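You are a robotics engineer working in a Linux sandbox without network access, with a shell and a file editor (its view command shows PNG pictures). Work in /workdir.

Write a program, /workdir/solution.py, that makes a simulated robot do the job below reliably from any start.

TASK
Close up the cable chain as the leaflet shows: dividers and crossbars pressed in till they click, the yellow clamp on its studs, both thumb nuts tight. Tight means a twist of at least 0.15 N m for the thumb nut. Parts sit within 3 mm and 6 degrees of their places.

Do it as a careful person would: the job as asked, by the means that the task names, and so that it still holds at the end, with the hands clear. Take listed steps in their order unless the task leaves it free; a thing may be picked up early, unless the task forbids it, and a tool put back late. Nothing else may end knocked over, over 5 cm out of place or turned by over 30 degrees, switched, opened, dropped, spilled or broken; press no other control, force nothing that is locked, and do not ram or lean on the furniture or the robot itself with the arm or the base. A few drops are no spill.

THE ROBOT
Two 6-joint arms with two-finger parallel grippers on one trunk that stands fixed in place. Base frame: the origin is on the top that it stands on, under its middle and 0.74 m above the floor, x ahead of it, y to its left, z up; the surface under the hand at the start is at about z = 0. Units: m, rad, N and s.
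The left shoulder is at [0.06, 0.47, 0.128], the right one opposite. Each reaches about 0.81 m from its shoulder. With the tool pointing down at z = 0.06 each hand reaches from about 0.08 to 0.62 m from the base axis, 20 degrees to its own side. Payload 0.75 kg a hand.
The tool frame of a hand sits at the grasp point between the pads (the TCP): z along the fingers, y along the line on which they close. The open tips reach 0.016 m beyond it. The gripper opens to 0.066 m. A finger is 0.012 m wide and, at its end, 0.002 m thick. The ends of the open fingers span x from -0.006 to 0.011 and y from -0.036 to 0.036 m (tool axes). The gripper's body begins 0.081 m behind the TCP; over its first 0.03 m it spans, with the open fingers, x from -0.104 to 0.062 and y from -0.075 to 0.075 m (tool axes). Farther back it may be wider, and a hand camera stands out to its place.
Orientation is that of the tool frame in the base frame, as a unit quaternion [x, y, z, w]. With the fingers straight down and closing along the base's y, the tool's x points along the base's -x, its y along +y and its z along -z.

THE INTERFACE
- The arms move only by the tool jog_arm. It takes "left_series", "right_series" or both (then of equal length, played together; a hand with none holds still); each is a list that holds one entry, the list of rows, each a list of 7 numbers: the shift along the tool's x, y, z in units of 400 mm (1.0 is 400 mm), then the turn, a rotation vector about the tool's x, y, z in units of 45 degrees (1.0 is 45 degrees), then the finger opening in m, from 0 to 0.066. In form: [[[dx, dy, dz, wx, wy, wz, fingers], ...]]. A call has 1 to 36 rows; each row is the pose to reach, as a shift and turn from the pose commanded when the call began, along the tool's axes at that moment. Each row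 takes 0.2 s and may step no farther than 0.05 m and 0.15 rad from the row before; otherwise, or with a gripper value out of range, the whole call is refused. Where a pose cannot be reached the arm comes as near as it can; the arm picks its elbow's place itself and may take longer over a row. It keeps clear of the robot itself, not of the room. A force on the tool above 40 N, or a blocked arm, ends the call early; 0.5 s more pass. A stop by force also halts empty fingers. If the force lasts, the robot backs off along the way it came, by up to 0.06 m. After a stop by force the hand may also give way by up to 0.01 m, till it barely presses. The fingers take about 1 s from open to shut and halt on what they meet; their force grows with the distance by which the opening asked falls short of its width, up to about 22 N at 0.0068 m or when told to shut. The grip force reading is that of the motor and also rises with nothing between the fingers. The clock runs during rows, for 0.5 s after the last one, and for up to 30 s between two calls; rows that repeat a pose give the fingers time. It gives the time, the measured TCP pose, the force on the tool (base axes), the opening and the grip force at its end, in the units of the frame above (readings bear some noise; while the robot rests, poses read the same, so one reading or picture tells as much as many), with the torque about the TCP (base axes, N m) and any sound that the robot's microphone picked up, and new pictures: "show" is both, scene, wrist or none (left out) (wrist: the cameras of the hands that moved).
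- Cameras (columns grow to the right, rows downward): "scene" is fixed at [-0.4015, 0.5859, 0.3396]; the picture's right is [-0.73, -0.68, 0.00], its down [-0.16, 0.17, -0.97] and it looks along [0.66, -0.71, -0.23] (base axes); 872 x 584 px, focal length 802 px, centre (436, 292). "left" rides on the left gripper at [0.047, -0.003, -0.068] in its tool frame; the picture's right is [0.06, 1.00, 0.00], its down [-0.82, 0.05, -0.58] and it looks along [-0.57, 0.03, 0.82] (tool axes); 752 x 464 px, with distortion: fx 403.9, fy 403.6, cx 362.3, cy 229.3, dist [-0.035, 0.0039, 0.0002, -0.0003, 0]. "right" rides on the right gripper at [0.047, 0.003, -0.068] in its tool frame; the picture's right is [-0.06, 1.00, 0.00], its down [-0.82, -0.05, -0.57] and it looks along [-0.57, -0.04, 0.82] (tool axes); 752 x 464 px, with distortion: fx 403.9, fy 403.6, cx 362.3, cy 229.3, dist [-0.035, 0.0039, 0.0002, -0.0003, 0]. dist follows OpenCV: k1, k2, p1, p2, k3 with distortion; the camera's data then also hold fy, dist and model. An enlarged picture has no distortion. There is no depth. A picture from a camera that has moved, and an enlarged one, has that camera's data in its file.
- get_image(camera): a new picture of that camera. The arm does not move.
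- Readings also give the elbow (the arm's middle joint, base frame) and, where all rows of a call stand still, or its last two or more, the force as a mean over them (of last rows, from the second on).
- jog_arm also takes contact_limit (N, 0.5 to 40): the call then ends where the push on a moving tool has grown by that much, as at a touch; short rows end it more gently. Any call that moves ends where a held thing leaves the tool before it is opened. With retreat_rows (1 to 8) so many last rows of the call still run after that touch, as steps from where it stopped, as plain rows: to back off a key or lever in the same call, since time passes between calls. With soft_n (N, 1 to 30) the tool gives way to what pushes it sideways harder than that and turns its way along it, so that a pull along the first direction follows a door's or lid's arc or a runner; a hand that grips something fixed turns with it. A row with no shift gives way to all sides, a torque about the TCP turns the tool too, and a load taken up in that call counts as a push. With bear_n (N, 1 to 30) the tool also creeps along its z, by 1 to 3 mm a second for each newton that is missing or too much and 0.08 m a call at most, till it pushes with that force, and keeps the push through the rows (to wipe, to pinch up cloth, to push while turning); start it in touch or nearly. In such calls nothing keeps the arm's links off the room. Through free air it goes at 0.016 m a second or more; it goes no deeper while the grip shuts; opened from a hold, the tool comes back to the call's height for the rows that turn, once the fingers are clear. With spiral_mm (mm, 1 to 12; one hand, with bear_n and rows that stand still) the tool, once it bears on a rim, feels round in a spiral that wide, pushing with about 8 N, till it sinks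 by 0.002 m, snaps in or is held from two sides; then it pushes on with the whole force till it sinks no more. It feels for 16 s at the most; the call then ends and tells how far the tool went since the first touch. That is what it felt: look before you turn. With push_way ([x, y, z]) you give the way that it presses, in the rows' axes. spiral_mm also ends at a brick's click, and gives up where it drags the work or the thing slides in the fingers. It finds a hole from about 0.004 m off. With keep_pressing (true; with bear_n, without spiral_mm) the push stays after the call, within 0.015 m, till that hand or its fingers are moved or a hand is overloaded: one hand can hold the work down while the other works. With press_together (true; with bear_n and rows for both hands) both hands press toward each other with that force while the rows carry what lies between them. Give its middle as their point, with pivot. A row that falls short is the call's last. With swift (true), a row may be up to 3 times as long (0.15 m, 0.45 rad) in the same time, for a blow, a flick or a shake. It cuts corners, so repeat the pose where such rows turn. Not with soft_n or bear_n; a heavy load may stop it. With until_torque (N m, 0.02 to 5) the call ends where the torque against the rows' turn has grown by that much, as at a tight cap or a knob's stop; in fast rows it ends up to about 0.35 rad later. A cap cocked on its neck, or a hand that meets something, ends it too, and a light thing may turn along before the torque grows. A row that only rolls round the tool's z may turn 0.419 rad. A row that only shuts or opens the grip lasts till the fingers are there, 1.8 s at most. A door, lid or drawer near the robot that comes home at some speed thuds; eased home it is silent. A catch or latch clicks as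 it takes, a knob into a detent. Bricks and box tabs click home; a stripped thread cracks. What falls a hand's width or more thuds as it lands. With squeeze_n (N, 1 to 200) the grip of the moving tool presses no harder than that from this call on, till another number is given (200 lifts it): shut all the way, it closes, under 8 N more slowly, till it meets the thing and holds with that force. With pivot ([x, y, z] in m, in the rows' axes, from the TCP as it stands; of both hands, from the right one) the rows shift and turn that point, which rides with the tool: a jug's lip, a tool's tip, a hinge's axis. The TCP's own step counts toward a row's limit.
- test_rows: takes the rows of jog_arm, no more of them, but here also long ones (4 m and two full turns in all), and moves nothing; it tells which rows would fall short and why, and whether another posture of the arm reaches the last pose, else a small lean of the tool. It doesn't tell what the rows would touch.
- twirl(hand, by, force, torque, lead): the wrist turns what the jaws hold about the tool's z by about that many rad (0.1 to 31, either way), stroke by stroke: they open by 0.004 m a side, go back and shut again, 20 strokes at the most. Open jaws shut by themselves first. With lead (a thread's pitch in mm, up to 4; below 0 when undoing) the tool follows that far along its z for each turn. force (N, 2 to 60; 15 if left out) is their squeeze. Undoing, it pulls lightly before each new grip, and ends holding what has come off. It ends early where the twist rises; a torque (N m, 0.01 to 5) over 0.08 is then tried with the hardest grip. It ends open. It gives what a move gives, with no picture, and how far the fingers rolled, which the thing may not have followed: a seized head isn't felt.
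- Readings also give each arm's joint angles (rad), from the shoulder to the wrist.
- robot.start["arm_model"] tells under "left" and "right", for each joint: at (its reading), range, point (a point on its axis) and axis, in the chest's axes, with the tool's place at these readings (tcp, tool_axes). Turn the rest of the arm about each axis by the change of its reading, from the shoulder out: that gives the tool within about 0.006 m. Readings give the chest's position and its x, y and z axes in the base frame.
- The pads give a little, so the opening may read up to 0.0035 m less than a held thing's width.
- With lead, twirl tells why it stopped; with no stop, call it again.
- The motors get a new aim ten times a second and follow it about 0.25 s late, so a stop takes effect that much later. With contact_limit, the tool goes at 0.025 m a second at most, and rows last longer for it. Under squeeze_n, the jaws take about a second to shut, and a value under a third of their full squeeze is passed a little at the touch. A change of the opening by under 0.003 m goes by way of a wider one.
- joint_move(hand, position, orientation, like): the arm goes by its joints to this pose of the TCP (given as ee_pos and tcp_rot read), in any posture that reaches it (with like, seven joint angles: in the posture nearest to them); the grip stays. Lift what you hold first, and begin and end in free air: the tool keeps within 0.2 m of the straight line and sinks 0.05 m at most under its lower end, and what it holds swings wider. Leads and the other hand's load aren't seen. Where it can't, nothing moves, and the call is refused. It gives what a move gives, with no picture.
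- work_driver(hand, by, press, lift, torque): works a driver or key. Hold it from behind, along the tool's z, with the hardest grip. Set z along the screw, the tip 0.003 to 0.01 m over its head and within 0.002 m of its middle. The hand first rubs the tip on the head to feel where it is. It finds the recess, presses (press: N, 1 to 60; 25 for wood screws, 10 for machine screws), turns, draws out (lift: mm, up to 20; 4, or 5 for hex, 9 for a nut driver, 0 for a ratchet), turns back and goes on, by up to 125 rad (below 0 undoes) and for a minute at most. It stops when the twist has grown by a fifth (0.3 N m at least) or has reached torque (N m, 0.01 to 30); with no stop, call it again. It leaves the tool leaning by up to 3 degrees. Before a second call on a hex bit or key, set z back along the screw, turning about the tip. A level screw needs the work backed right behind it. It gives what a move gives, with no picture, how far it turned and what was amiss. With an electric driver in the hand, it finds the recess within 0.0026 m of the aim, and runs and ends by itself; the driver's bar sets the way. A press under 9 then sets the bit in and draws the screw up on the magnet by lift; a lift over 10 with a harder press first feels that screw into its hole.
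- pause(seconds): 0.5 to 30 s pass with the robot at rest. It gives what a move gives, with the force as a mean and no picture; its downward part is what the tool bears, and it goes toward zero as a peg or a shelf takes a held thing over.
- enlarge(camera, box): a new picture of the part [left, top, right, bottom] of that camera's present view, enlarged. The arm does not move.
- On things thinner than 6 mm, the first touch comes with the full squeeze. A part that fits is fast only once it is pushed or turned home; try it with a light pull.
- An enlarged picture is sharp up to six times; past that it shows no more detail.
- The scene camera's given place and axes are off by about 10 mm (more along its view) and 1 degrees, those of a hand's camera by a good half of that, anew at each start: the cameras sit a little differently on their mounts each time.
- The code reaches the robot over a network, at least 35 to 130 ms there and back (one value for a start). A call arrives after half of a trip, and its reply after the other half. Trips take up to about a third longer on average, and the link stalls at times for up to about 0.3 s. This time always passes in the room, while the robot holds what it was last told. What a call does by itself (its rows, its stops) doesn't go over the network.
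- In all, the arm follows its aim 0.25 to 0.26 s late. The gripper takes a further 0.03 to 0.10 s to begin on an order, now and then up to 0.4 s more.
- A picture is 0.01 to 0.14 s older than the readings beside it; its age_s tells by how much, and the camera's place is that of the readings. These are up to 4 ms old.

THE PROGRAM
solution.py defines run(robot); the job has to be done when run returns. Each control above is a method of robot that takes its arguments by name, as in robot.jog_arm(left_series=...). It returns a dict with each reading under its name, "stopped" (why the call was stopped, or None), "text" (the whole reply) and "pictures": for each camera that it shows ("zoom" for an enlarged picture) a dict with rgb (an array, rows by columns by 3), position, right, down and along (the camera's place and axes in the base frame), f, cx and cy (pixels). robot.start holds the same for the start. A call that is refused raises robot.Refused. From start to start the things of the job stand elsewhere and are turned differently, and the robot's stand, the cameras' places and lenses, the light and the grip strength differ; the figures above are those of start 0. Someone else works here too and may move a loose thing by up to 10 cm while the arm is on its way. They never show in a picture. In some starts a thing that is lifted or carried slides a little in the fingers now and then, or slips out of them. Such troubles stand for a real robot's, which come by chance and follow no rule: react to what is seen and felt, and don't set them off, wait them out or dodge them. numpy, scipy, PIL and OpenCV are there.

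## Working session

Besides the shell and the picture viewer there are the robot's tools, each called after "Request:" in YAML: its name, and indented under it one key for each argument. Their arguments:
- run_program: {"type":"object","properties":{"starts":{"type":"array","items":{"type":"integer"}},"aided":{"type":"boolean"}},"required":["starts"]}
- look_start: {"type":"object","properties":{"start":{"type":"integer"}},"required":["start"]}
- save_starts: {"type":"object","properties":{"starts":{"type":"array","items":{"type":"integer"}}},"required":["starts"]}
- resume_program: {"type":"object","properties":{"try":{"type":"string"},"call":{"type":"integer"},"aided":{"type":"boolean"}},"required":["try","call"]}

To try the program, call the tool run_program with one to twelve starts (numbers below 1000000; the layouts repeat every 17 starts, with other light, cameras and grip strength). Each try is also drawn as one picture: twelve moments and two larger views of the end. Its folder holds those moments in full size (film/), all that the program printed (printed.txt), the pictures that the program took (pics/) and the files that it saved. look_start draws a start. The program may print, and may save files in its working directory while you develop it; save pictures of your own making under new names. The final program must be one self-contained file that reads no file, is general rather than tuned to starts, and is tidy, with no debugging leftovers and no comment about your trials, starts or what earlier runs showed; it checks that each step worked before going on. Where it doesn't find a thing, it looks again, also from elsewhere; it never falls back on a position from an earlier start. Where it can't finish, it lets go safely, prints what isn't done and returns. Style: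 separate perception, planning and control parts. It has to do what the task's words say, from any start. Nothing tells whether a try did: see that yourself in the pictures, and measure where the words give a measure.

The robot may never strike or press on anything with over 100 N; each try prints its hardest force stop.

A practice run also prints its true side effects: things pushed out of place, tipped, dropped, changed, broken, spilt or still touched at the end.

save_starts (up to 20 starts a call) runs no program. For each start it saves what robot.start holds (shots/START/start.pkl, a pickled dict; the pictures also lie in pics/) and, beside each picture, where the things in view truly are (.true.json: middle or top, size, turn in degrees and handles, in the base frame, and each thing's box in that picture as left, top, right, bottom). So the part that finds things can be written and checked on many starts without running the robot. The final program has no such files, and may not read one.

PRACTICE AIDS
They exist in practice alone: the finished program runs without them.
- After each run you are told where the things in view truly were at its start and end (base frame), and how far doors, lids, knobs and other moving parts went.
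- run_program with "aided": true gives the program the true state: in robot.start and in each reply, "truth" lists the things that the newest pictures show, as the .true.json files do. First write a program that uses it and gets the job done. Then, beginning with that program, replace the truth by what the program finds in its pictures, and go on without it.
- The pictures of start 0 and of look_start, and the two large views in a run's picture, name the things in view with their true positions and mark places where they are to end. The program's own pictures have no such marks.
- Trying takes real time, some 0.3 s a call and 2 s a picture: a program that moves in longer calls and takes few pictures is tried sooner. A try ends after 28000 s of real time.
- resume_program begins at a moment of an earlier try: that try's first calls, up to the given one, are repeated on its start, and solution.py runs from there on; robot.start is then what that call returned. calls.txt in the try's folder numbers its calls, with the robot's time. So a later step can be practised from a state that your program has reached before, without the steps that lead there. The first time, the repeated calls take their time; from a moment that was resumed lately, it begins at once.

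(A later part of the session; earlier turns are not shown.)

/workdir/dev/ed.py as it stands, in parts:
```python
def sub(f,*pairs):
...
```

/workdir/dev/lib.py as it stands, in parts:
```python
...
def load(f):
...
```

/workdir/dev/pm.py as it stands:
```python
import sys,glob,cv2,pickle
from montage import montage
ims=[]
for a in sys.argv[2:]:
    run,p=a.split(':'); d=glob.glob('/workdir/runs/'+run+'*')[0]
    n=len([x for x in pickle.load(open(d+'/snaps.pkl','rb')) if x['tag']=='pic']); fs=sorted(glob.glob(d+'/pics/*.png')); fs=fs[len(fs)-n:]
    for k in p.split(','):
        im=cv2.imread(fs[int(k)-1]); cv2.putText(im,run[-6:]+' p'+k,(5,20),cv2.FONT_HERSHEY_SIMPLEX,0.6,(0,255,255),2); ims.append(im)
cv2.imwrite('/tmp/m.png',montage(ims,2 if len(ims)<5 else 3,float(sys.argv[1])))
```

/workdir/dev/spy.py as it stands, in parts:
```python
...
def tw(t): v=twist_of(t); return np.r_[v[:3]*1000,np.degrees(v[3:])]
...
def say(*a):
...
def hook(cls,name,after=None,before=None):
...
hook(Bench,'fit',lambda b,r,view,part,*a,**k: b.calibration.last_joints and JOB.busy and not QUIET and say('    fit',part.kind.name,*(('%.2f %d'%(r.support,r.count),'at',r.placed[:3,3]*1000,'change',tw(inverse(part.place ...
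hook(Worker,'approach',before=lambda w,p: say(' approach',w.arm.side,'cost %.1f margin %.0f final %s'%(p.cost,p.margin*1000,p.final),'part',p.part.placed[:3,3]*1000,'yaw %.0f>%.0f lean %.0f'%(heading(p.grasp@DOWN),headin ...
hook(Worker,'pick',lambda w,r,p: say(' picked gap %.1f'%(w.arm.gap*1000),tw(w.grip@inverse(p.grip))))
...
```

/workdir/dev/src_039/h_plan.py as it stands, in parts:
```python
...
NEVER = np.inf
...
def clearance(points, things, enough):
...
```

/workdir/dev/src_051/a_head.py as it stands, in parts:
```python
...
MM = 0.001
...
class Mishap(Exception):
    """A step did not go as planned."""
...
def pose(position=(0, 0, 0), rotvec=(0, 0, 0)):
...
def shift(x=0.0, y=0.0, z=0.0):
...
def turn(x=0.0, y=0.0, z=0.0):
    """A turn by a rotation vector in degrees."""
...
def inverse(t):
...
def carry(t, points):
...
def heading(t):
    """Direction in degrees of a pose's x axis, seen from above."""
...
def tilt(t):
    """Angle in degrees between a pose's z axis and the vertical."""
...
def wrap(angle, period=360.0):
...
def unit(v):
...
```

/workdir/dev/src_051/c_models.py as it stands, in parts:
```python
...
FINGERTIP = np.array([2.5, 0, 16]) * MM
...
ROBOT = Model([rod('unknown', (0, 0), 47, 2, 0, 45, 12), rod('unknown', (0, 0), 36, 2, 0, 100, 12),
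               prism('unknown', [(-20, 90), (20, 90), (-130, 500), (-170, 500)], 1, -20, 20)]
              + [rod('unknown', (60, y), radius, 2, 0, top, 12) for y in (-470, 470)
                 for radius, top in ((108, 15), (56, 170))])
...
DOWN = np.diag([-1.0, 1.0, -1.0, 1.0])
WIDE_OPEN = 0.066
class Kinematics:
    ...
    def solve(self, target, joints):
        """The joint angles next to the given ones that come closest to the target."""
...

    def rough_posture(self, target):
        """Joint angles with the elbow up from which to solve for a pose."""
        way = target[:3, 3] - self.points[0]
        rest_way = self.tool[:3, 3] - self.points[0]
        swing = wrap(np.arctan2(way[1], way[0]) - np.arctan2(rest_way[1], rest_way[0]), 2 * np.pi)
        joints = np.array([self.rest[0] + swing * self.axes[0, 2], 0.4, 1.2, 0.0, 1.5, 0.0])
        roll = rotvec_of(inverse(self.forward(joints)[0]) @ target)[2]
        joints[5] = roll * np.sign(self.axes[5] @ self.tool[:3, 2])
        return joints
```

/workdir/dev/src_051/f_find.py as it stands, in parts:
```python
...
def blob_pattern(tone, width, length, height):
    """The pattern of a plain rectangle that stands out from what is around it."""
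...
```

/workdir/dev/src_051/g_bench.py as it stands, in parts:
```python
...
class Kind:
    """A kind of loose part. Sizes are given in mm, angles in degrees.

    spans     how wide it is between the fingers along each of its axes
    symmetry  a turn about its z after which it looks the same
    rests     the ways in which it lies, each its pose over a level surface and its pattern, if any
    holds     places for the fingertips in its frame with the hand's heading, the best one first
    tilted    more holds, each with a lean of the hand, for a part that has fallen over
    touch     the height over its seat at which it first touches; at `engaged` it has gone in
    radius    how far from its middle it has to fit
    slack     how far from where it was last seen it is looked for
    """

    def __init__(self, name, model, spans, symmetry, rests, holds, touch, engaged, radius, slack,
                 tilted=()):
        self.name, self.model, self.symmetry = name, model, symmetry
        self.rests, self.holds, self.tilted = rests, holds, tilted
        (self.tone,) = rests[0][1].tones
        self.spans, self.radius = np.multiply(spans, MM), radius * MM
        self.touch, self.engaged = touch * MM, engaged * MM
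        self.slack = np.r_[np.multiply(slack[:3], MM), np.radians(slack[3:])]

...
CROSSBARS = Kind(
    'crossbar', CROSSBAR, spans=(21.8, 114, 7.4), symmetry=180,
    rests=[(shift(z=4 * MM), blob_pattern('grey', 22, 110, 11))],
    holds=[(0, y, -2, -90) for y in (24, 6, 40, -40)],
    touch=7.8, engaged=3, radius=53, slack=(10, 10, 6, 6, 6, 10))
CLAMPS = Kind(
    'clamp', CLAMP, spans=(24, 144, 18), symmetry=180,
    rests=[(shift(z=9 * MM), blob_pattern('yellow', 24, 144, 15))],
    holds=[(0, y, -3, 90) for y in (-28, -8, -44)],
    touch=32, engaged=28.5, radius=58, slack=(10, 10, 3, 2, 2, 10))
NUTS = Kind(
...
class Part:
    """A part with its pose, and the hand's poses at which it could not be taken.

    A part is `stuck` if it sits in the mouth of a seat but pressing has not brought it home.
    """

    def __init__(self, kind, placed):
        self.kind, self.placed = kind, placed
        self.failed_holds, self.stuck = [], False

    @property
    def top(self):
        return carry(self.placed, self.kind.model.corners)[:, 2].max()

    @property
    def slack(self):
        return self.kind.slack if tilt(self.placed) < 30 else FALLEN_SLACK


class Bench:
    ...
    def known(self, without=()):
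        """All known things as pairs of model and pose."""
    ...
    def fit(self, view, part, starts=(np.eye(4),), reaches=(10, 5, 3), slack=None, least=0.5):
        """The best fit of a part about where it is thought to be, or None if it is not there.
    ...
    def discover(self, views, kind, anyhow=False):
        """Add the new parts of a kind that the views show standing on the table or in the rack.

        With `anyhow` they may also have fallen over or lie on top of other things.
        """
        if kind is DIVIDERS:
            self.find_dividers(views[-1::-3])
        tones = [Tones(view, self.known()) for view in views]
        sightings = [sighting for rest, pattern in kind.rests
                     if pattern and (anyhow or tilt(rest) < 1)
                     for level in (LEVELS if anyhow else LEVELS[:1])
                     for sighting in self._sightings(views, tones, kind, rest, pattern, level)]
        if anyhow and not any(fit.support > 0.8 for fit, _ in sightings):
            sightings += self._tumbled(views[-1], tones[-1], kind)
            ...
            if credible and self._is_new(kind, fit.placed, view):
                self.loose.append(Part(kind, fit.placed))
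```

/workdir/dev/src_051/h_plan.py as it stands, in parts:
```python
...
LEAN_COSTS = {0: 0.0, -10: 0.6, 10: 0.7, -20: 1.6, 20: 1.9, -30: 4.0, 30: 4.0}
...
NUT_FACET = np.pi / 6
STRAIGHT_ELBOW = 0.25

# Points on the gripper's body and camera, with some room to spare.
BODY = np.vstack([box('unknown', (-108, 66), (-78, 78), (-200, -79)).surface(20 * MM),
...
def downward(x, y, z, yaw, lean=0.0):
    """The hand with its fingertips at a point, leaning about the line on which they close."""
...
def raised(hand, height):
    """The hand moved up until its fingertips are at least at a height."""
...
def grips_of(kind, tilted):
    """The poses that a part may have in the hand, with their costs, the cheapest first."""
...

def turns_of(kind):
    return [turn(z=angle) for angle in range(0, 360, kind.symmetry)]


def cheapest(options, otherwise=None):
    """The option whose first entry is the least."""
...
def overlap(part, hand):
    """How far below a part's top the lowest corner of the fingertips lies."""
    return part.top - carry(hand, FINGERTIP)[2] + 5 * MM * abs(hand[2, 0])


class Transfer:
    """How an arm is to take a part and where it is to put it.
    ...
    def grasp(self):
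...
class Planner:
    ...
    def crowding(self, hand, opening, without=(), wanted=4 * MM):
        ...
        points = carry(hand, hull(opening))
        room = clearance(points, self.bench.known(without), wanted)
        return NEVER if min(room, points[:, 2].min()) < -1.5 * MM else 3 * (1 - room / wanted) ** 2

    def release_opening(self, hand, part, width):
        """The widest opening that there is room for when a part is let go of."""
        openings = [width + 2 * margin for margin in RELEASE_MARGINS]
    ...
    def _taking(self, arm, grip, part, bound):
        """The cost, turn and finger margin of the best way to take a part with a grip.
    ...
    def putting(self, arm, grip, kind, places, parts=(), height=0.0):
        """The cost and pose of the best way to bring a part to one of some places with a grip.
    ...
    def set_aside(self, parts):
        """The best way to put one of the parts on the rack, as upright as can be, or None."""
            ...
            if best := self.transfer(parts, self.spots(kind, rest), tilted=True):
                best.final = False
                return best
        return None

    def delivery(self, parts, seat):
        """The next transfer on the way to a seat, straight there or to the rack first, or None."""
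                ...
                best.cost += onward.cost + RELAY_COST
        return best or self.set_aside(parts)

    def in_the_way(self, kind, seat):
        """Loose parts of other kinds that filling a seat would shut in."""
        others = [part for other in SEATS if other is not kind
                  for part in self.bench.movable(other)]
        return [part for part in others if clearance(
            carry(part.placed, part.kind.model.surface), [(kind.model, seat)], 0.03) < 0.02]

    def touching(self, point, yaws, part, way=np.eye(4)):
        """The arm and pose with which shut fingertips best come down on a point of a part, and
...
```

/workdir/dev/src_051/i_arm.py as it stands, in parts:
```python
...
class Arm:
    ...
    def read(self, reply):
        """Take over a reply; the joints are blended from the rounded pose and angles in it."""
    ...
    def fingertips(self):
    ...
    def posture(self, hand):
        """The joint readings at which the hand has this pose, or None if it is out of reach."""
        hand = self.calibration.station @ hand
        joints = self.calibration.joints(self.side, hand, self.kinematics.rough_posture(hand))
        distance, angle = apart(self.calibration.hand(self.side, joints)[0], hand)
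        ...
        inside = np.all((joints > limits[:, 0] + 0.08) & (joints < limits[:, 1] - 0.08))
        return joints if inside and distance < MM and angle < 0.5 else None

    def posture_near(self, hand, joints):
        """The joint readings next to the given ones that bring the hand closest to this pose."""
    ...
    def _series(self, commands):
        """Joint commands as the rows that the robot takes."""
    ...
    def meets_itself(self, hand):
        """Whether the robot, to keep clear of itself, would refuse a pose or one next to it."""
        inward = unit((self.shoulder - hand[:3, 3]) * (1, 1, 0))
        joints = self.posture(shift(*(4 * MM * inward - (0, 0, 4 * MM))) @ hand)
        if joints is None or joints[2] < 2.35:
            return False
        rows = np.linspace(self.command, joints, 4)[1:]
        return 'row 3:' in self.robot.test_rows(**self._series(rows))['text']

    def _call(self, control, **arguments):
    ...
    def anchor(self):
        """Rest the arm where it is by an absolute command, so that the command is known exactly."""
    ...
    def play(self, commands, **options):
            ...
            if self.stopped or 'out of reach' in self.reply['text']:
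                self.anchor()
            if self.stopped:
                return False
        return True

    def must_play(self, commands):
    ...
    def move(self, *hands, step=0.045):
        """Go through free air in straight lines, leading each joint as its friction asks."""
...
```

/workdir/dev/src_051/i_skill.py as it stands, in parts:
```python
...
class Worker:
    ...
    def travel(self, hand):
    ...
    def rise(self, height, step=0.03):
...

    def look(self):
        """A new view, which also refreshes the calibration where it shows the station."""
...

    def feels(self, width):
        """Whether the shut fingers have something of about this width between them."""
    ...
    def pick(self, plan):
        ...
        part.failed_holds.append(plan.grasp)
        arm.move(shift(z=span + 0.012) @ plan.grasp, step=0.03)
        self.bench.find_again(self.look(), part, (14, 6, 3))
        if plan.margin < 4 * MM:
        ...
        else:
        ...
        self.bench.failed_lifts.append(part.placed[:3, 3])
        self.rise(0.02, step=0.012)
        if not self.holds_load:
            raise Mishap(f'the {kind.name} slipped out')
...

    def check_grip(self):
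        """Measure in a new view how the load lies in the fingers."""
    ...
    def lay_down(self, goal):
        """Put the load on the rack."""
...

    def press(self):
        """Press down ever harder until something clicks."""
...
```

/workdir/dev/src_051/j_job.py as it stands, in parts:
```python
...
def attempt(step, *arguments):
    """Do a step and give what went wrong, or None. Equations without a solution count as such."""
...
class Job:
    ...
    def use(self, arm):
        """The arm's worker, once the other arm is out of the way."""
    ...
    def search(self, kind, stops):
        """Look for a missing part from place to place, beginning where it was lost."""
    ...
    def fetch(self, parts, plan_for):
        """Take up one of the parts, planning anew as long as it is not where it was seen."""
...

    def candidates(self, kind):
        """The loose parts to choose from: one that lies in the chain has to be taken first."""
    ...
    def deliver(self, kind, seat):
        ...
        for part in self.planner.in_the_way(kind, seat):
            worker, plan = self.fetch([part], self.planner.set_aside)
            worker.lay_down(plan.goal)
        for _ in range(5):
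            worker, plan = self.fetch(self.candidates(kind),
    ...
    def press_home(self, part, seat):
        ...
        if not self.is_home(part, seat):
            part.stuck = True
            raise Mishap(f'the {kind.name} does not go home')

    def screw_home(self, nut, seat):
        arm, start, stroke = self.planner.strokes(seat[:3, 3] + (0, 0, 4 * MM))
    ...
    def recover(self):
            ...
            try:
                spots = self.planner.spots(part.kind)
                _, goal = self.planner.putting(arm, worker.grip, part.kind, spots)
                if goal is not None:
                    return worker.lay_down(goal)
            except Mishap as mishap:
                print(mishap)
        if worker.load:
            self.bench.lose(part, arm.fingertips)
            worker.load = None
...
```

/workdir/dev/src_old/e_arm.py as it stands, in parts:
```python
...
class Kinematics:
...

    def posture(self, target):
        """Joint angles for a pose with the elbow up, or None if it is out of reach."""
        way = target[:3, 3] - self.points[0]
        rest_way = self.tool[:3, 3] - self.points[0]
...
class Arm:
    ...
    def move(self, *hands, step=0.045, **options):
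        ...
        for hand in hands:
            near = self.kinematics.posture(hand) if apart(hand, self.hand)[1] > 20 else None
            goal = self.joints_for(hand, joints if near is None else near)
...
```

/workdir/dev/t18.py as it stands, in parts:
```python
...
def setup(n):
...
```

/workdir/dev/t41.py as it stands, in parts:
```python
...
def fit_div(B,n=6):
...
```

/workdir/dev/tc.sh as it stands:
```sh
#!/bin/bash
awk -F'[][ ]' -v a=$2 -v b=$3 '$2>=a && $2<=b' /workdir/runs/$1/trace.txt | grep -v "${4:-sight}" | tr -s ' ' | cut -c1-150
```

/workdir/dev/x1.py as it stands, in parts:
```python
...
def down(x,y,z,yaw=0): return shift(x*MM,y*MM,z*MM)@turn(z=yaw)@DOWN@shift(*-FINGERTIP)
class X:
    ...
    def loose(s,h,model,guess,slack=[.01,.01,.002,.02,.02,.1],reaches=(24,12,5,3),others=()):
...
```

View /tmp/m.png

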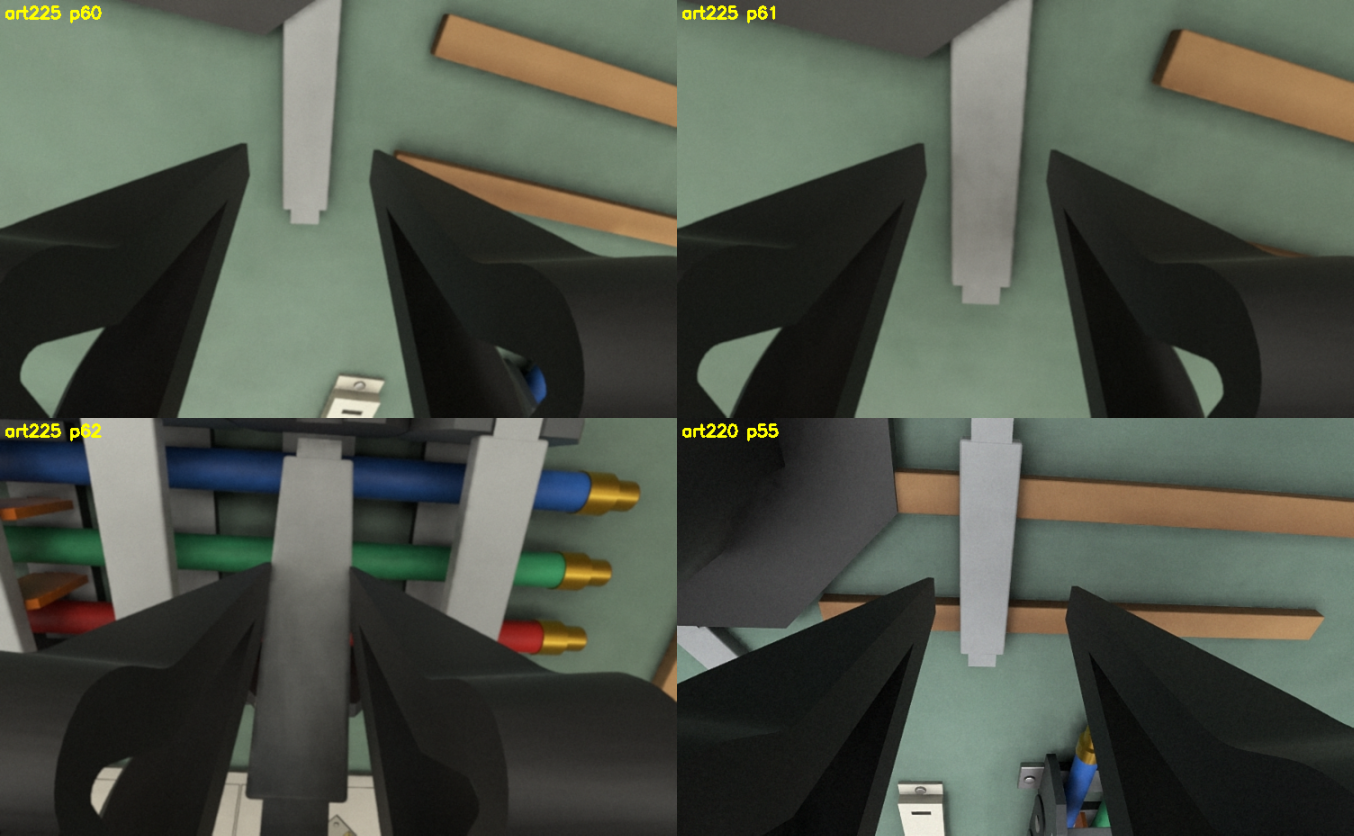

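```bash
cd /workdir/dev; ./tc.sh 049_start217 294 316 "sight\|NONE\|move"; grep -l "does not go home" ../runs/*/trace.txt; python3 pm.py 0.9 049_start217:63,64,65,66; python3 - <<'E'
import pickle,glob,numpy as np
L=pickle.load(open('/workdir/runs/049_start220/log.pkl','rb'))
for k in (267,268,269,272,280): print(k,L[k-1][0],[l for l in L[k-1][2]['text'].split('\n') if not l.startswith(('left_','right_','chest'))])
st=pickle.load(open('/workdir/shots/0/start.pkl','rb')); print(st['arm_model']['left'])
E
```

```text
[294 442s p61] approach left cost 0.8 margin 6 final True part [-180.2 253.4 8.1] yaw -68>0 lean 0
[296 446s p62] fit crossbar 1.00 120 at [-179.8 253. 6.2] change [ 0. -0.5 -1.9 -2.6 -18.3 0.5]
[297 446s p62] approach left cost 4.1 margin 1 final True part [-179.8 253. 6.2] yaw -69>0 lean 0
[299 451s p63] fit crossbar 0.70 136 at [-180.4 253.8 8.4] change [ 0.6 0.9 2.2 1. 0. -0.2]
[301 453s p64] fit crossbar 1.00 222 at [-180.1 252.7 7.6] change [-0.3 -1.1 -0.7 0.7 0.3 -0.2]
[303 455s p64] aim 1 calls [ 0. -0.3 0. ]
[304 456s p64] sink 12.6 2N tips [-182.7 263.2 5.9] F [-3.3 1.3 8.7]
[306 458s p64] MISHAP missed the crossbar
[306 458s p64] RECOVER
[310 462s p64] ===== crossbar [ 0. 90. 50.]
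[311 462s p64] approach left cost 0.8 margin 6 final True part [-180.1 252.7 7.6] yaw -68>0 lean 0
[313 464s p65] MISHAP a crossbar is not where it was
[313 464s p65] RECOVER
../runs/049_start225/trace.txt
267 test_rows ["left hand would fall short: row 3 (row 3: the arm would meet the robot's body; short by 0.018 m and 0.052 rad; no clear posture reaches the last pose from here; it does with the tool turned by [0.105, 0.244, 0.017] rad about the base axes)"]
268 test_rows ['left hand would fall short: row 3 (row 3: joint 6 at its end (1 is at the shoulder); short by 0.01 m and 0.314 rad; another posture of the arm reaches the last pose)']
269 test_rows ['every row is in reach']
272 jog_arm ['time_s: 388.9', "left hand out of reach, approached as far as the arm can: row 2 (row 2: the arm would meet the robot's body; short by 0.011 m and 0.017 rad)", "left joints allow a turn about the tool's z of: [0.175, 0.0]"]
280 test_rows ["left hand would fall short: row 3 (row 3: the arm would meet the robot's body; short by 0.031 m and 0.96 rad; no clear posture reaches the last pose from here; it does with the tool turned by [0.017, 0.262, 0.0] rad about the base axes)"]
{'at': [0.94614, 0.53145, 0.0, 0.79046, 0.00035, 1.83452, 0.94457], 'range': [[-3.05433, 3.05433], [-1.81514, 1.22173], [0.0, 0.0], [0.03491, 3.10669], [-3.05433, 3.05433], [-1.8326, 2.19911], [-3.05433, 3.05433]], 'point': [[0.06, 0.47, -0.048], [0.06, 0.47, 0.0], [0.06, 0.47, 0.0], [0.1789, 0.305, 0.2285], [0.2923, 0.1478, 0.2778], [0.349, 0.0692, 0.3024], [0.348, 0.0704, 0.1977]], 'axis': [[0.0, 0.0, -1.0], [0.8112, 0.5848, 0.0], [0.0, 0.0, 0.0], [0.8112, 0.5848, 0.0], [-0.5668, 0.7861, -0.2464], [0.8112, 0.5848, -0.0003], [0.0089, -0.0118, 0.9999]], 'slides': [False, False, False, False, False, False, False],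 'tcp': [0.3473, 0.0716, 0.1027], 'tool_axes': [[-1.0, 0.0007, 0.0081], [0.0008, 0.9999, 0.0118], [-0.0081, 0.0118, -0.9999]]}
```

View /tmp/m.png

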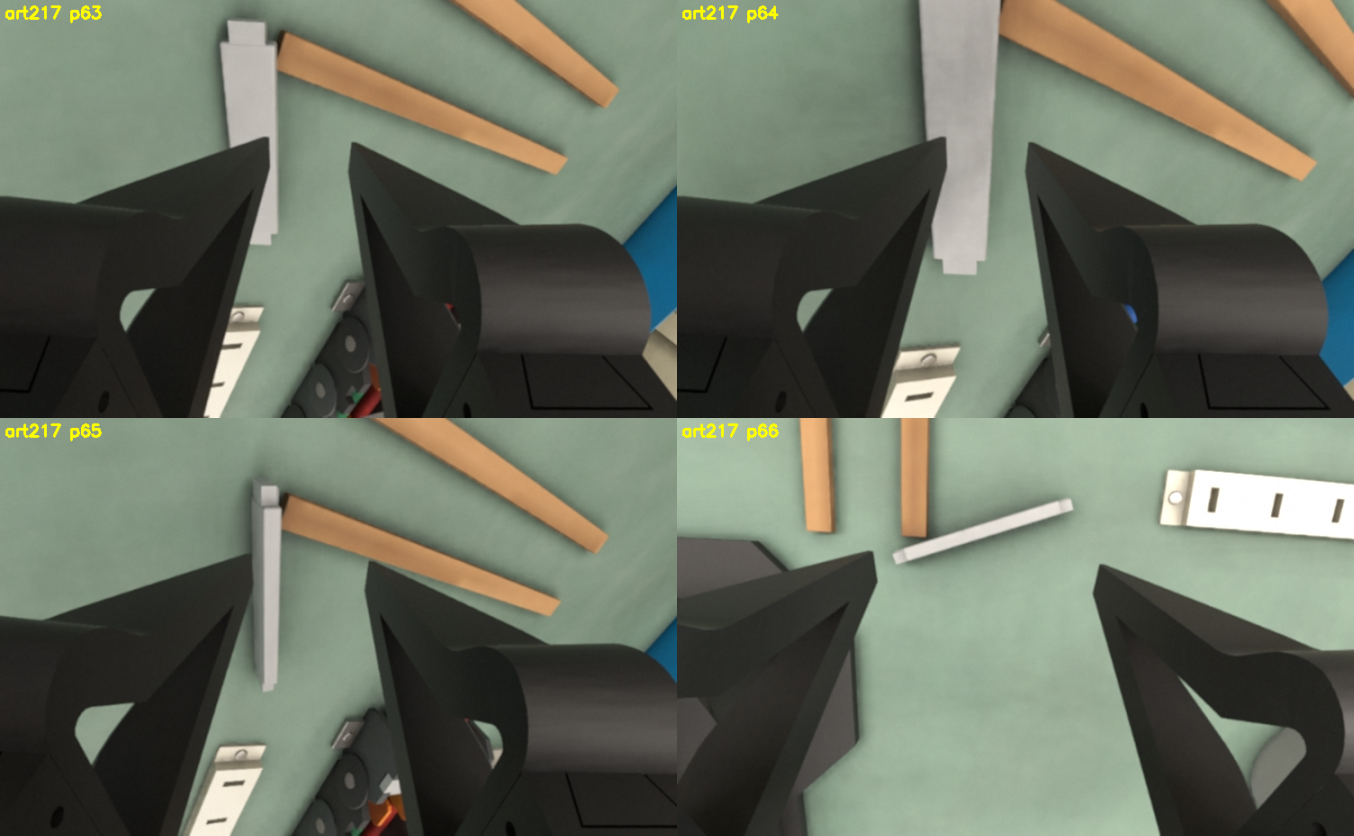

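```bash
cd /workdir/dev; cat > _e.py <<'E'
from ed import sub
sub('i_arm.py',
'''        """Whether the robot, to keep clear of itself, would refuse a pose or one next to it."""
        inward = unit((self.shoulder - hand[:3, 3]) * (1, 1, 0))
        joints = self.posture(shift(*(4 * MM * inward - (0, 0, 4 * MM))) @ hand)
        if joints is None or joints[2] < 2.35:
            return False
        rows = np.linspace(self.command, joints, 4)[1:]
        return 'row 3:' in self.robot.test_rows(**self._series(rows))['text']
''',
'''        """Whether the robot, to keep clear of itself, might refuse to come down to a pose."""
        joints = self.posture(hand)
        if joints is None or joints[2] < 2.3:
            return False
        closer = shift(*9 * MM * unit((self.shoulder - hand[:3, 3]) * (1, 1, 0))) @ hand
        descent = [self.posture_near(shift(z=height * MM) @ closer, joints)
                   for height in (110, 45, 20, -4)]
        rows = [*np.linspace(self.command, descent[0], 6)[1:], *descent[1:]]
        verdict = self.robot.test_rows(**self._series(rows))['text']
        return bool(re.search('row [678]: the arm would meet', verdict))
''',
'''                self.anchor()
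            if self.stopped:
                return False
        return True
''',
'''                self.anchor()
                break
        return not self.stopped
''')
sub('g_bench.py',
'''    touch     the height''','''    flank     where along and how deep a long part is held to hand it over and so turn it upright
    touch     the height''',
'''                 tilted=()):''','''                 tilted=(), flank=None):''',
'''        self.rests, self.holds, self.tilted = rests, holds, tilted
''','''        self.rests, self.holds, self.tilted, self.flank = rests, holds, tilted, flank
''',
'''    rests=[(shift(z=4 * MM), blob_pattern('grey', 22, 110, 11))],
    holds=[(0, y, -2, -90) for y in (24, 6, 40, -40)],
''','''    rests=[(shift(z=4 * MM), blob_pattern('grey', 22, 110, 11)),
           (shift(z=11 * MM) @ turn(y=90), blob_pattern('grey', 10, 104, 16))],
    holds=[(0, 24, -5, -90), *((0, y, -3, -90) for y in (6, 40, -40))], flank=(34, -3),
''',
'''    rests=[(shift(z=9 * MM), blob_pattern('yellow', 24, 144, 15))],
    holds=[(0, y, -3, 90) for y in (-28, -8, -44)],
''','''    rests=[(shift(z=z * MM) @ turn(y=roll), blob_pattern('yellow', width, 144, z + 6))
           for roll, width, z in ((0, 24, 9), (180, 24, 9), (90, 18, 12), (-90, 18, 12))],
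    holds=[(0, y, -3, 90) for y in (-28, -8, -44)], flank=(49, -3),
''',
'''    A part is `stuck` if it sits in the mouth of a seat but pressing has not brought it home.
    """

    def __init__(self, kind, placed):
        self.kind, self.placed = kind, placed
        self.failed_holds, self.stuck = [], False

    @property
    def top(self):
        return carry(self.placed, self.kind.model.corners)[:, 2].max()
''','''    A part is `stuck` if it sits in the mouth of a seat but pressing has not brought it home, and
    `astray` if it has been lost and found again, so that it may lie upside down.
    """

    def __init__(self, kind, placed, astray=False):
        self.kind, self.placed, self.astray = kind, placed, astray
        self.failed_holds, self.stuck = [], False

    @property
    def corners(self):
        return carry(self.placed, self.kind.model.corners)

    @property
    def top(self):
        return self.corners[:, 2].max()
''',
'''                self.loose.append(Part(kind, fit.placed))''',
'''                flip = turn(y=180 * (kind is CROSSBARS and tilt(fit.placed) > 110))
                self.loose.append(Part(kind, fit.placed @ flip, anyhow))''')
sub('h_plan.py',
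'''STRAIGHT_ELBOW = 0.25
''','''STRAIGHT_ELBOW = 0.25
MEETING_POINT = (0.22, 0.0, 0.2)    # in the base frame
''',
'''def turns_of(kind):''',
'''def flank_grips(kind):
    """The same for taking a long part near an end when it lies on its side or upside down."""
    y, z = np.multiply(kind.flank, MM)
    return [(cost, inverse(turn(y=roll) @ downward(0, s * y, z, 90, lean)))
            for lean, cost in LEAN_COSTS.items() for s in (1, -1) for roll in (90, -90, 180)]


def turns_of(kind):''',
'''        room = clearance(points, self.bench.known(without), wanted)
        return NEVER if min(room, points[:, 2].min()) < -1.5 * MM else 3 * (1 - room / wanted) ** 2
''','''        room = clearance(points, self.bench.known(without), wanted)
        table = min([0.0] + [part.corners[:, 2].min() for part in without])
        blocked = room < -1.5 * MM or points[:, 2].min() < table - 3 * MM
        return NEVER if blocked else 3 * (1 - room / wanted) ** 2
''',
'''    def delivery(self, parts, seat):''',
'''    def taking_overturned(self, parts):
        """The best way to take a long part that does not lie upright, with no goal yet, or None."""
        best, kind = None, parts[0].kind
        for (grip_cost, grip), arm, part in itertools.product(
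                flank_grips(kind) if kind.flank else (), self.arms, parts):
            bound = best.cost if best else NEVER
            cost, turned, margin = self._taking(arm, grip, part, bound - grip_cost)
            if turned is not None:
                best = Transfer(grip_cost + cost, arm, part, grip, turned, margin, None)
                best.final = False
        return best

    def handover(self, giver, held, taker, kind):
        """For passing on a part with the pose `held` in the giver's hand: that hand's pose, the
        taker's pose relative to it, and the part's pose in the taker's hand."""
        meeting = inverse(self.bench.calibration.station) @ shift(*MEETING_POINT)
        grip, options = shift(z=-3 * MM) @ grips_of(kind, False)[0][1], []
        between = max((held @ turned @ inverse(grip) for turned in turns_of(kind)),
                      key=lambda between: np.linalg.norm(carry(between, FINGERTIP) - FINGERTIP))
        roll = tilt(between) / 2 * (-1 if giver.side == 'left' else 1)
        for yaw, swing in itertools.product((0, 180), (0, 20, -20)):
            hand = meeting @ turn(z=swing) @ turn(x=roll) @ downward(0, 0, 0, yaw)
            postures = giver.posture(hand), taker.posture(hand @ between)
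            if tilt(hand @ between @ DOWN) < 115 and all(j is not None for j in postures):
                options.append((abs(swing) / 40 + np.abs(postures)[:, [3, 5]].max(), hand))
        if not options:
            raise Mishap(f'the {kind.name} cannot be handed over')
        return cheapest(options)[1], between, grip

    def delivery(self, parts, seat):''',
'''        return best or self.set_aside(parts)
''','''        return best or self.set_aside(parts)

    def way_out(self, part):
        """The least shift along its length that draws a part from under the foot of an arm."""
        robot = [(ROBOT, inverse(self.bench.calibration.station))]
        points = carry(part.placed, part.kind.model.surface)
        ways = [s * length * MM * part.placed[:3, 1] * (1, 1, 0)
                for length in range(0, 45, 5) for s in (1, -1)]
        return max(ways, key=lambda way: clearance(points + way, robot, 9 * MM))
''',
'''                best.final = False
                return best
        return None
''','''                best.final = False
                return best
        return self.taking_overturned(parts)
''')
sub('i_skill.py',
'''        arm.move(shift(z=span + 0.012) @ plan.grasp, step=0.03)
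        self.bench''','''        self.descend(shift(z=span + 0.012) @ plan.grasp)
        self.bench''',
'''    def look(self):''','''    def descend(self, hand):
        """Go down to a pose near by; close to the arm's own foot, from straight above."""
        folded = self.arm.joints[2] > 2.2
        self.arm.move(*[raised(hand, self.arm.fingertips[2])] * folded, hand, step=0.03)

    def look(self):''',
'''        self.rise(0.02, step=0.012)
        if not self.holds_load:''','''        if (way := self.planner.way_out(part)).any():
            arm.move(shift(*way) @ shift(z=1 * MM) @ arm.hand, step=0.012)
        self.rise(0.02, step=0.012)
        if not self.holds_load:''',
'''    def check_grip(self):''','''    def take_over(self, giver, between, grip):
        """Grip the other hand's load, from a pose given relative to that hand."""
        arm, part, hand = self.arm, giver.load, giver.arm.hand @ between
        arm.opening = WIDE_OPEN
        self.travel(hand @ shift(z=-0.05))
        arm.move(hand, step=0.02)
        arm.move(hand)
        arm.grip(0.0)
        if not self.feels(part.kind.width(grip)):
            raise Mishap(f'missed the {part.kind.name} in the other hand')
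        self.load, self.grip, giver.load = part, grip, None

    def back_off(self):
        """Open the fingers and draw them straight back."""
        self.arm.grip(WIDE_OPEN)
        self.arm.move(self.arm.hand @ shift(z=-0.06), step=0.02)

    def check_grip(self):''',
'''    def press(self):''','''    def put_away(self):
        """Put the load on the best free place of the rack."""
        kind = self.load.kind
        _, goal = self.planner.putting(self.arm, self.grip, kind, self.planner.spots(kind))
        if goal is None:
            raise Mishap(f'there is no place for the {kind.name}')
        self.lay_down(goal)

    def press(self):''')
sub('j_job.py',
'''    def candidates(self, kind):''','''    def hand_over(self, giver):
        """Pass the load to the other hand, which takes it by its top. Gives that hand's worker."""
        (taker,) = set(self.workers.values()) - {giver}
        hand, between, grip = self.planner.handover(giver.arm, giver.grip, taker.arm,
                                                    giver.load.kind)
        giver.travel(hand)
        try:
            taker.take_over(giver, between, grip)
        finally:
            self.busy, holder = (giver, taker) if taker.load else (taker, giver)
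            attempt(self.busy.back_off)
            self.use(holder.arm)
        return taker

    def shelve(self, worker, plan):
        """Put the part just taken on the rack, turning it upright if the plan has no goal."""
        if plan.goal is None:
            self.hand_over(worker).put_away()
        else:
            worker.lay_down(plan.goal)

    def candidates(self, kind):''',
'''            worker, plan = self.fetch([part], self.planner.set_aside)
            worker.lay_down(plan.goal)
''','''            self.shelve(*self.fetch([part], self.planner.set_aside))
''',
'''                return part
            worker.lay_down(plan.goal)
''','''                return part
            self.shelve(worker, plan)
''',
'''            part.stuck = True
''','''            part.stuck = True
            if part.astray and kind.flank:
                part.placed = part.placed @ turn(y=180)
''',
'''            try:
                spots = self.planner.spots(part.kind)
                _, goal = self.planner.putting(arm, worker.grip, part.kind, spots)
                if goal is not None:
                    return worker.lay_down(goal)
            except Mishap as mishap:
                print(mishap)
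        if worker.load:''','''            attempt(worker.put_away)
        if worker.load:''')
E
python3 _e.py
python3 - <<'E'
s=open('/workdir/dev/spy.py').read()
s=s.replace("""'yaw %.0f>%.0f lean %.0f'%(heading(p.grasp@DOWN),heading(p.goal@inverse(p.grip)@DOWN),np.degrees(np.arcsin((p.goal@inverse(p.grip))[2,0])))""","""'hold',carry(inverse(p.grip),FINGERTIP)*1000,'yaw %.0f>%.0f lean %.0f'%(heading(p.grasp@DOWN),heading(p.goal@inverse(p.grip)@DOWN),np.degrees(np.arcsin((p.goal@inverse(p.grip))[2,0]))) if p.goal is not None else 'OVERTURNED'""")
s+="""hook(Worker,'take_over',lambda w,r,g,b,grip: say(' TOOK OVER gap %.1f %.1f'%(w.arm.gap*1000,g.arm.gap*1000),tw(inverse(g.arm.hand@b)@w.arm.hand),w.arm.joints,g.arm.joints))
hook(Planner,'way_out',lambda p,r,part: r.any() and say('    way out',r*1000))
"""
open('/workdir/dev/spy.py','w').write(s)
E
cat > t52.py <<'E'
from t41 import *
B,arms,P=setup(4); fit_div(B)
for kind in (CROSSBARS,CLAMPS):
  for c,g in flank_grips(kind)[:6]:
    for giver,taker in (arms,arms[::-1]):
        try: h,b,gr=P.handover(giver,g,taker,kind)
        except Mishap as e: print(e); continue
        W=B.calibration.station
        print(kind.name,giver.side,'%.0f'%tilt(b),(carry(W@h@b,FINGERTIP)*1000).round(),(W@h)[:3,2].round(1),(W@h@b)[:3,2].round(1),giver.posture(h).round(1),taker.posture(h@b).round(1))
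E
python3 t52.py
```

```text
crossbar left 90 [278.   8. 196.] [ 0.  -0.7 -0.7] [-0.   0.7 -0.7] [ 1.1  0.   1.8  0.5  0.7 -2.3] [ 1.   0.1  1.7  0.6  0.7 -2.5]
crossbar right 90 [162.  -8. 196.] [ 0.   0.7 -0.7] [ 0.  -0.7 -0.7] [1.1 0.  1.8 0.5 0.7 0.8] [ 1.3 -0.   1.9  0.4  0.6  1. ]
crossbar left 90 [162.   8. 196.] [ 0.  -0.7 -0.7] [-0.   0.7 -0.7] [1.1 0.  1.8 0.5 0.7 0.8] [ 1.3 -0.   1.9  0.4  0.6  1. ]
crossbar right 90 [278.  -8. 196.] [ 0.   0.7 -0.7] [ 0.  -0.7 -0.7] [ 1.1  0.   1.8  0.5  0.7 -2.3] [ 1.   0.1  1.7  0.6  0.7 -2.5]
crossbar left 180 [169.  30. 200.] [-0.3 -0.9 -0. ] [0.3 0.9 0. ] [ 0.8  0.3  2.   1.9  1.2 -0.8] [ 1.4  0.1  2.3  0.3 -0.8  1.4]
crossbar right 180 [169. -30. 200.] [-0.3  0.9 -0. ] [ 0.3 -0.9  0. ] [ 0.8  0.3  2.   1.9  1.2 -0.8] [ 1.4  0.1  2.3  0.3 -0.8  1.4]
crossbar left 90 [163. -13. 196.] [ 0.2 -0.7 -0.7] [-0.2  0.7 -0.7] [ 1.3 -0.   1.8 -0.1  0.5 -1.5] [1.1 0.  1.8 0.7 0.9 0.4]
crossbar right 90 [277.  13. 196.] [-0.2  0.7 -0.7] [ 0.2 -0.7 -0.7] [1.  0.1 1.7 0.8 1.  0.3] [ 1.1  0.   1.8  0.2  0.5 -1.8]
crossbar left 90 [277. -13. 196.] [-0.2 -0.7 -0.7] [ 0.2  0.7 -0.7] [1.  0.1 1.7 0.8 1.  0.3] [ 1.1  0.   1.8  0.2  0.5 -1.8]
crossbar right 90 [163.  13. 196.] [ 0.2  0.7 -0.7] [-0.2 -0.7 -0.7] [ 1.3 -0.   1.8 -0.1  0.5 -1.5] [1.1 0.  1.8 0.7 0.9 0.4]
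crossbar left 180 [278. -10. 200.] [-0.3 -0.9 -0. ] [0.3 0.9 0. ] [ 0.8  0.3  2.   1.9  1.2 -0.8] [ 1.1  0.1  2.3 -0.2 -0.8 -1.4]
crossbar right 180 [278.  10. 200.] [-0.3  0.9 -0. ] [ 0.3 -0.9  0. ] [ 0.8  0.3  2.   1.9  1.2 -0.8] [ 1.1  0.1  2.3 -0.2 -0.8 -1.4]
clamp left 90 [297.   6. 198.] [ 0.  -0.7 -0.7] [-0.   0.7 -0.7] [ 1.1  0.   1.8  0.5  0.7 -2.3] [ 0.9  0.2  1.6  0.6  0.8 -2.5]
clamp right 90 [143.  -6. 198.] [ 0.   0.7 -0.7] [ 0.  -0.7 -0.7] [1.1 0.  1.8 0.5 0.7 0.8] [ 1.3 -0.   1.9  0.3  0.6  1.1]
clamp left 90 [143.   6. 198.] [ 0.  -0.7 -0.7] [-0.   0.7 -0.7] [1.1 0.  1.8 0.5 0.7 0.8] [ 1.3 -0.   1.9  0.3  0.6  1.1]
clamp right 90 [297.  -6. 198.] [ 0.   0.7 -0.7] [ 0.  -0.7 -0.7] [ 1.1  0.   1.8  0.5  0.7 -2.3] [ 0.9  0.2  1.6  0.6  0.8 -2.5]
clamp left 180 [151.  35. 200.] [-0.3 -0.9 -0. ] [0.3 0.9 0. ] [ 0.8  0.3  2.   1.9  1.2 -0.8] [ 1.5  0.1  2.3  0.4 -0.9  1.3]
clamp right 180 [151. -35. 200.] [-0.3  0.9 -0. ] [ 0.3 -0.9  0. ] [ 0.8  0.3  2.   1.9  1.2 -0.8] [ 1.5  0.1  2.3  0.4 -0.9  1.3]
clamp left 90 [145. -20. 198.] [ 0.2 -0.7 -0.7] [-0.2  0.7 -0.7] [ 1.3 -0.   1.8 -0.1  0.5 -1.5] [ 1.1 -0.   1.9  0.7  0.8  0.4]
clamp right 90 [295.  20. 198.] [-0.2  0.7 -0.7] [ 0.2 -0.7 -0.7] [1.  0.1 1.7 0.8 1.  0.3] [ 1.   0.   1.8  0.2  0.5 -1.9]
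clamp left 90 [295. -20. 198.] [-0.2 -0.7 -0.7] [ 0.2  0.7 -0.7] [1.  0.1 1.7 0.8 1.  0.3] [ 1.   0.   1.8  0.2  0.5 -1.9]
clamp right 90 [145.  20. 198.] [ 0.2  0.7 -0.7] [-0.2 -0.7 -0.7] [ 1.3 -0.   1.8 -0.1  0.5 -1.5] [ 1.1 -0.   1.9  0.7  0.8  0.4]
clamp left 180 [295. -18. 200.] [-0.3 -0.9 -0. ] [0.3 0.9 0. ] [ 0.8  0.3  2.   1.9  1.2 -0.8] [ 1.   0.1  2.3 -0.3 -0.8 -1.4]
clamp right 180 [295.  18. 200.] [-0.3  0.9 -0. ] [ 0.3 -0.9  0. ] [ 0.8  0.3  2.   1.9  1.2 -0.8] [ 1.   0.1  2.3 -0.3 -0.8 -1.4]
```

```bash
cd /workdir/dev; cat d1.py; python3 - <<'E'
import pickle,glob,numpy as np
for f in sorted(glob.glob('/workdir/runs/04*/log.pkl')):
    L=pickle.load(open(f,'rb'))
    q=np.array([r[s+'_joint angles'] for n,k,r in L for s in('left','right') if s+'_joint angles' in r])
    if len(q): print(f.split('/')[-2],'pitch min %.2f'%q[:,5].min(),'j5 max %.2f'%np.abs(q[:,4]).max(),end=' | ')
E
```

```text
TRIES=8; SEARCH_STOPS=12; LIMIT=1700
PLAN={}
_travel=Worker.travel
def travel(w,hand):
    if w.load:
        k=w.load.kind; n=sum(p.kind is k for p in w.bench.fitted)
        if n in PLAN.get(k,{}):
            f=PLAN[k].pop(n); a=w.arm
            if f>0:
                h=a.hand.copy(); h[:3,3]+=f*(hand-h)[:3,3]; h[2,3]=max(hand[2,3],.11); _travel(w,h)
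            a.grip(a.gap+.012); a.grip(0.0); say(' DROPPED at',a.fingertips*1000); raise Mishap('dropped')
    return _travel(w,hand)
Worker.travel=travel
def go(robot):
    rng=np.random.default_rng(int(abs(robot.start['left_wrist_force'][0]*1e3+robot.start['right_ee_pos'][1]*1e5))); U=rng.uniform
    PLAN.update({DIVIDERS:{int(rng.integers(6)):U(.05,1)},CLAMPS:{0:U(.01,.9)},NUTS:{int(rng.integers(2)):U(.01,.95)}})
    job=Job(robot); job.open_seats[CROSSBARS]=[]
    job.work(); job.park(); job.report()
040_start204 pitch min 1.22 j5 max 0.58 | 041_start204 pitch min 1.29 j5 max 0.55 | 042_start204 pitch min 1.26 j5 max 0.55 | 043_start204 pitch min 1.31 j5 max 0.59 | 044_start209 pitch min 0.40 j5 max 1.83 | 044_start210 pitch min 0.29 j5 max 1.80 | 045_start211 pitch min 0.38 j5 max 1.77 | 045_start212 pitch min 0.33 j5 max 1.50 | 045_start213 pitch min 0.80 j5 max 1.14 | 046_start214 pitch min 0.81 j5 max 0.32 | 046_start215 pitch min 0.78 j5 max 0.61 | 046_start216 pitch min 0.79 j5 max 0.38 | 046_start221 pitch min 0.77 j5 max 0.55 | 047_start221 pitch min 1.02 j5 max 0.07 | 048_start221 pitch min 1.02 j5 max 0.08 | 049_start217 pitch min 0.84 j5 max 0.55 | 049_start218 pitch min 0.76 j5 max 0.43 | 049_start219 pitch min 0.78 j5 max 0.32 | 049_start220 pitch min 0.79 j5 max 0.42 | 049_start222 pitch min 0.81 j5 max 0.50 | 049_start223 pitch min 0.76 j5 max 0.32 | 049_start224 pitch min 0.81 j5 max 0.32 | 049_start225 pitch min 0.82 j5 max 0.47 | 
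```

```bash
cd /workdir/dev; cat > _e.py <<'E'
from ed import sub
sub('c_models.py',
'''    def rough_posture(self, target):
        """Joint angles with the elbow up from which to solve for a pose."""
''','''    def posture(self, target):
        """The joint angles for a pose, with the elbow up and the wrist bent its usual way."""
''',
'''        joints[5] = roll * np.sign(self.axes[5] @ self.tool[:3, 2])
        return joints
''','''        joints[5] = roll * np.sign(self.axes[5] @ self.tool[:3, 2])
        joints = self.solve(target, joints)
        if joints[4] < 0:
            joints[3:] = joints[3] + np.pi, -joints[4], joints[5] + np.pi
        return wrap(joints, 2 * np.pi)
''')
sub('i_arm.py','self.kinematics.rough_posture(hand)','self.kinematics.posture(hand)',
'''        return joints if inside and distance < MM and angle < 0.5 else None''',
'''        return joints if inside and joints[4] > 0.2 and distance < MM and angle < 0.5 else None''')
sub('h_plan.py',
'''        for yaw, swing in itertools.product((0, 180), (0, 20, -20)):
            hand = meeting @ turn(z=swing) @ turn(x=roll) @ downward(0, 0, 0, yaw)
''','''        for yaw in (0, 180):
            hand = meeting @ turn(x=roll) @ downward(0, 0, 0, yaw)
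''','''(abs(swing) / 40 + np.abs(postures)[:, [3, 5]].max(), hand)''','''(np.abs(postures)[:, 5].max(), hand)''')
E
python3 _e.py; python3 t52.py; time python3 t18.py 16 4 13 2>&1 | cut -c1-400
```

```text
crossbar left 90 [278.   8. 196.] [ 0.  -0.7 -0.7] [-0.   0.7 -0.7] [ 1.1  0.   1.8  0.5  0.7 -2.3] [ 1.   0.1  1.7  0.6  0.7 -2.5]
crossbar right 90 [162.  -8. 196.] [ 0.   0.7 -0.7] [ 0.  -0.7 -0.7] [1.1 0.  1.8 0.5 0.7 0.8] [ 1.3 -0.   1.9  0.4  0.6  1. ]
crossbar left 90 [162.   8. 196.] [ 0.  -0.7 -0.7] [-0.   0.7 -0.7] [1.1 0.  1.8 0.5 0.7 0.8] [ 1.3 -0.   1.9  0.4  0.6  1. ]
crossbar right 90 [278.  -8. 196.] [ 0.   0.7 -0.7] [ 0.  -0.7 -0.7] [ 1.1  0.   1.8  0.5  0.7 -2.3] [ 1.   0.1  1.7  0.6  0.7 -2.5]
crossbar left 180 [162.  11. 200.] [ 0. -1. -0.] [0. 1. 0.] [ 1.   0.1  2.3  2.4  1.  -1.1] [ 1.2  0.1  2.3  2.7  0.9 -1.3]
crossbar right 180 [162. -11. 200.] [ 0.  1. -0.] [ 0. -1.  0.] [ 1.   0.1  2.3  2.4  1.  -1.1] [ 1.2  0.1  2.3  2.7  0.9 -1.3]
crossbar left 90 [162.   8. 196.] [ 0.  -0.7 -0.7] [-0.   0.7 -0.7] [ 1.1  0.   1.8  0.5  0.7 -2.3] [ 1.3 -0.   1.9  0.4  0.6  1. ]
crossbar right 90 [278.  -8. 196.] [ 0.   0.7 -0.7] [ 0.  -0.7 -0.7] [1.1 0.  1.8 0.5 0.7 0.8] [ 1.   0.1  1.7  0.6  0.7 -2.5]
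crossbar left 90 [278.   8. 196.] [ 0.  -0.7 -0.7] [-0.   0.7 -0.7] [1.1 0.  1.8 0.5 0.7 0.8] [ 1.   0.1  1.7  0.6  0.7 -2.5]
crossbar right 90 [162.  -8. 196.] [ 0.   0.7 -0.7] [ 0.  -0.7 -0.7] [ 1.1  0.   1.8  0.5  0.7 -2.3] [ 1.3 -0.   1.9  0.4  0.6  1. ]
crossbar left 180 [162.  11. 200.] [ 0. -1. -0.] [-0.  1.  0.] [1.  0.1 2.3 2.4 1.  2. ] [ 1.2  0.1  2.3  2.7  0.9 -1.3]
crossbar right 180 [162. -11. 200.] [ 0.  1. -0.] [-0. -1.  0.] [1.  0.1 2.3 2.4 1.  2. ] [ 1.2  0.1  2.3  2.7  0.9 -1.3]
clamp left 90 [297.   6. 198.] [ 0.  -0.7 -0.7] [-0.   0.7 -0.7] [ 1.1  0.   1.8  0.5  0.7 -2.3] [ 0.9  0.2  1.6  0.6  0.8 -2.5]
clamp right 90 [143.  -6. 198.] [ 0.   0.7 -0.7] [ 0.  -0.7 -0.7] [1.1 0.  1.8 0.5 0.7 0.8] [ 1.3 -0.   1.9  0.3  0.6  1.1]
clamp left 90 [143.   6. 198.] [ 0.  -0.7 -0.7] [-0.   0.7 -0.7] [1.1 0.  1.8 0.5 0.7 0.8] [ 1.3 -0.   1.9  0.3  0.6  1.1]
clamp right 90 [297.  -6. 198.] [ 0.   0.7 -0.7] [ 0.  -0.7 -0.7] [ 1.1  0.   1.8  0.5  0.7 -2.3] [ 0.9  0.2  1.6  0.6  0.8 -2.5]
clamp left 180 [143.   9. 200.] [ 0. -1. -0.] [0. 1. 0.] [ 1.   0.1  2.3  2.4  1.  -1.1] [ 1.3  0.1  2.4  2.7  0.9 -1.3]
clamp right 180 [143.  -9. 200.] [ 0.  1. -0.] [ 0. -1.  0.] [ 1.   0.1  2.3  2.4  1.  -1.1] [ 1.3  0.1  2.4  2.7  0.9 -1.3]
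clamp left 90 [143.   6. 198.] [ 0.  -0.7 -0.7] [-0.   0.7 -0.7] [ 1.1  0.   1.8  0.5  0.7 -2.3] [ 1.3 -0.   1.9  0.3  0.6  1.1]
clamp right 90 [297.  -6. 198.] [ 0.   0.7 -0.7] [ 0.  -0.7 -0.7] [1.1 0.  1.8 0.5 0.7 0.8] [ 0.9  0.2  1.6  0.6  0.8 -2.5]
clamp left 90 [297.   6. 198.] [ 0.  -0.7 -0.7] [-0.   0.7 -0.7] [1.1 0.  1.8 0.5 0.7 0.8] [ 0.9  0.2  1.6  0.6  0.8 -2.5]
clamp right 90 [143.  -6. 198.] [ 0.   0.7 -0.7] [ 0.  -0.7 -0.7] [ 1.1  0.   1.8  0.5  0.7 -2.3] [ 1.3 -0.   1.9  0.3  0.6  1.1]
clamp left 180 [143.   9. 200.] [ 0. -1. -0.] [-0.  1.  0.] [1.  0.1 2.3 2.4 1.  2. ] [ 1.3  0.1  2.4  2.7  0.9 -1.3]
clamp right 180 [143.  -9. 200.] [ 0.  1. -0.] [-0. -1.  0.] [1.  0.1 2.3 2.4 1.  2. ] [ 1.3  0.1  2.4  2.7  0.9 -1.3]
16  | l1.7/l-10 l0.6 l0.9 l3.6/l20 l5.2/l10 | r0.4 | r0.2 (r -165 270) r0.2 (r 180 270) t 12.6
4  | l~4.5 r1.5 l2.2/l-20 l0.5 l0.4 l3.7/l20 | NONE | r0.1 (r 180 270) r0.3 (r 180 270) t 30.9
13  | l~4.5 r1.5 l2.1/l-20 l0.5 l0.6 l0.8 | r0.3 | r0.1 (r 180 270) r0.9 (r 180 270) t 18.4
real	1m2.627s
user	1m30.158s
sys	0m0.187s
```

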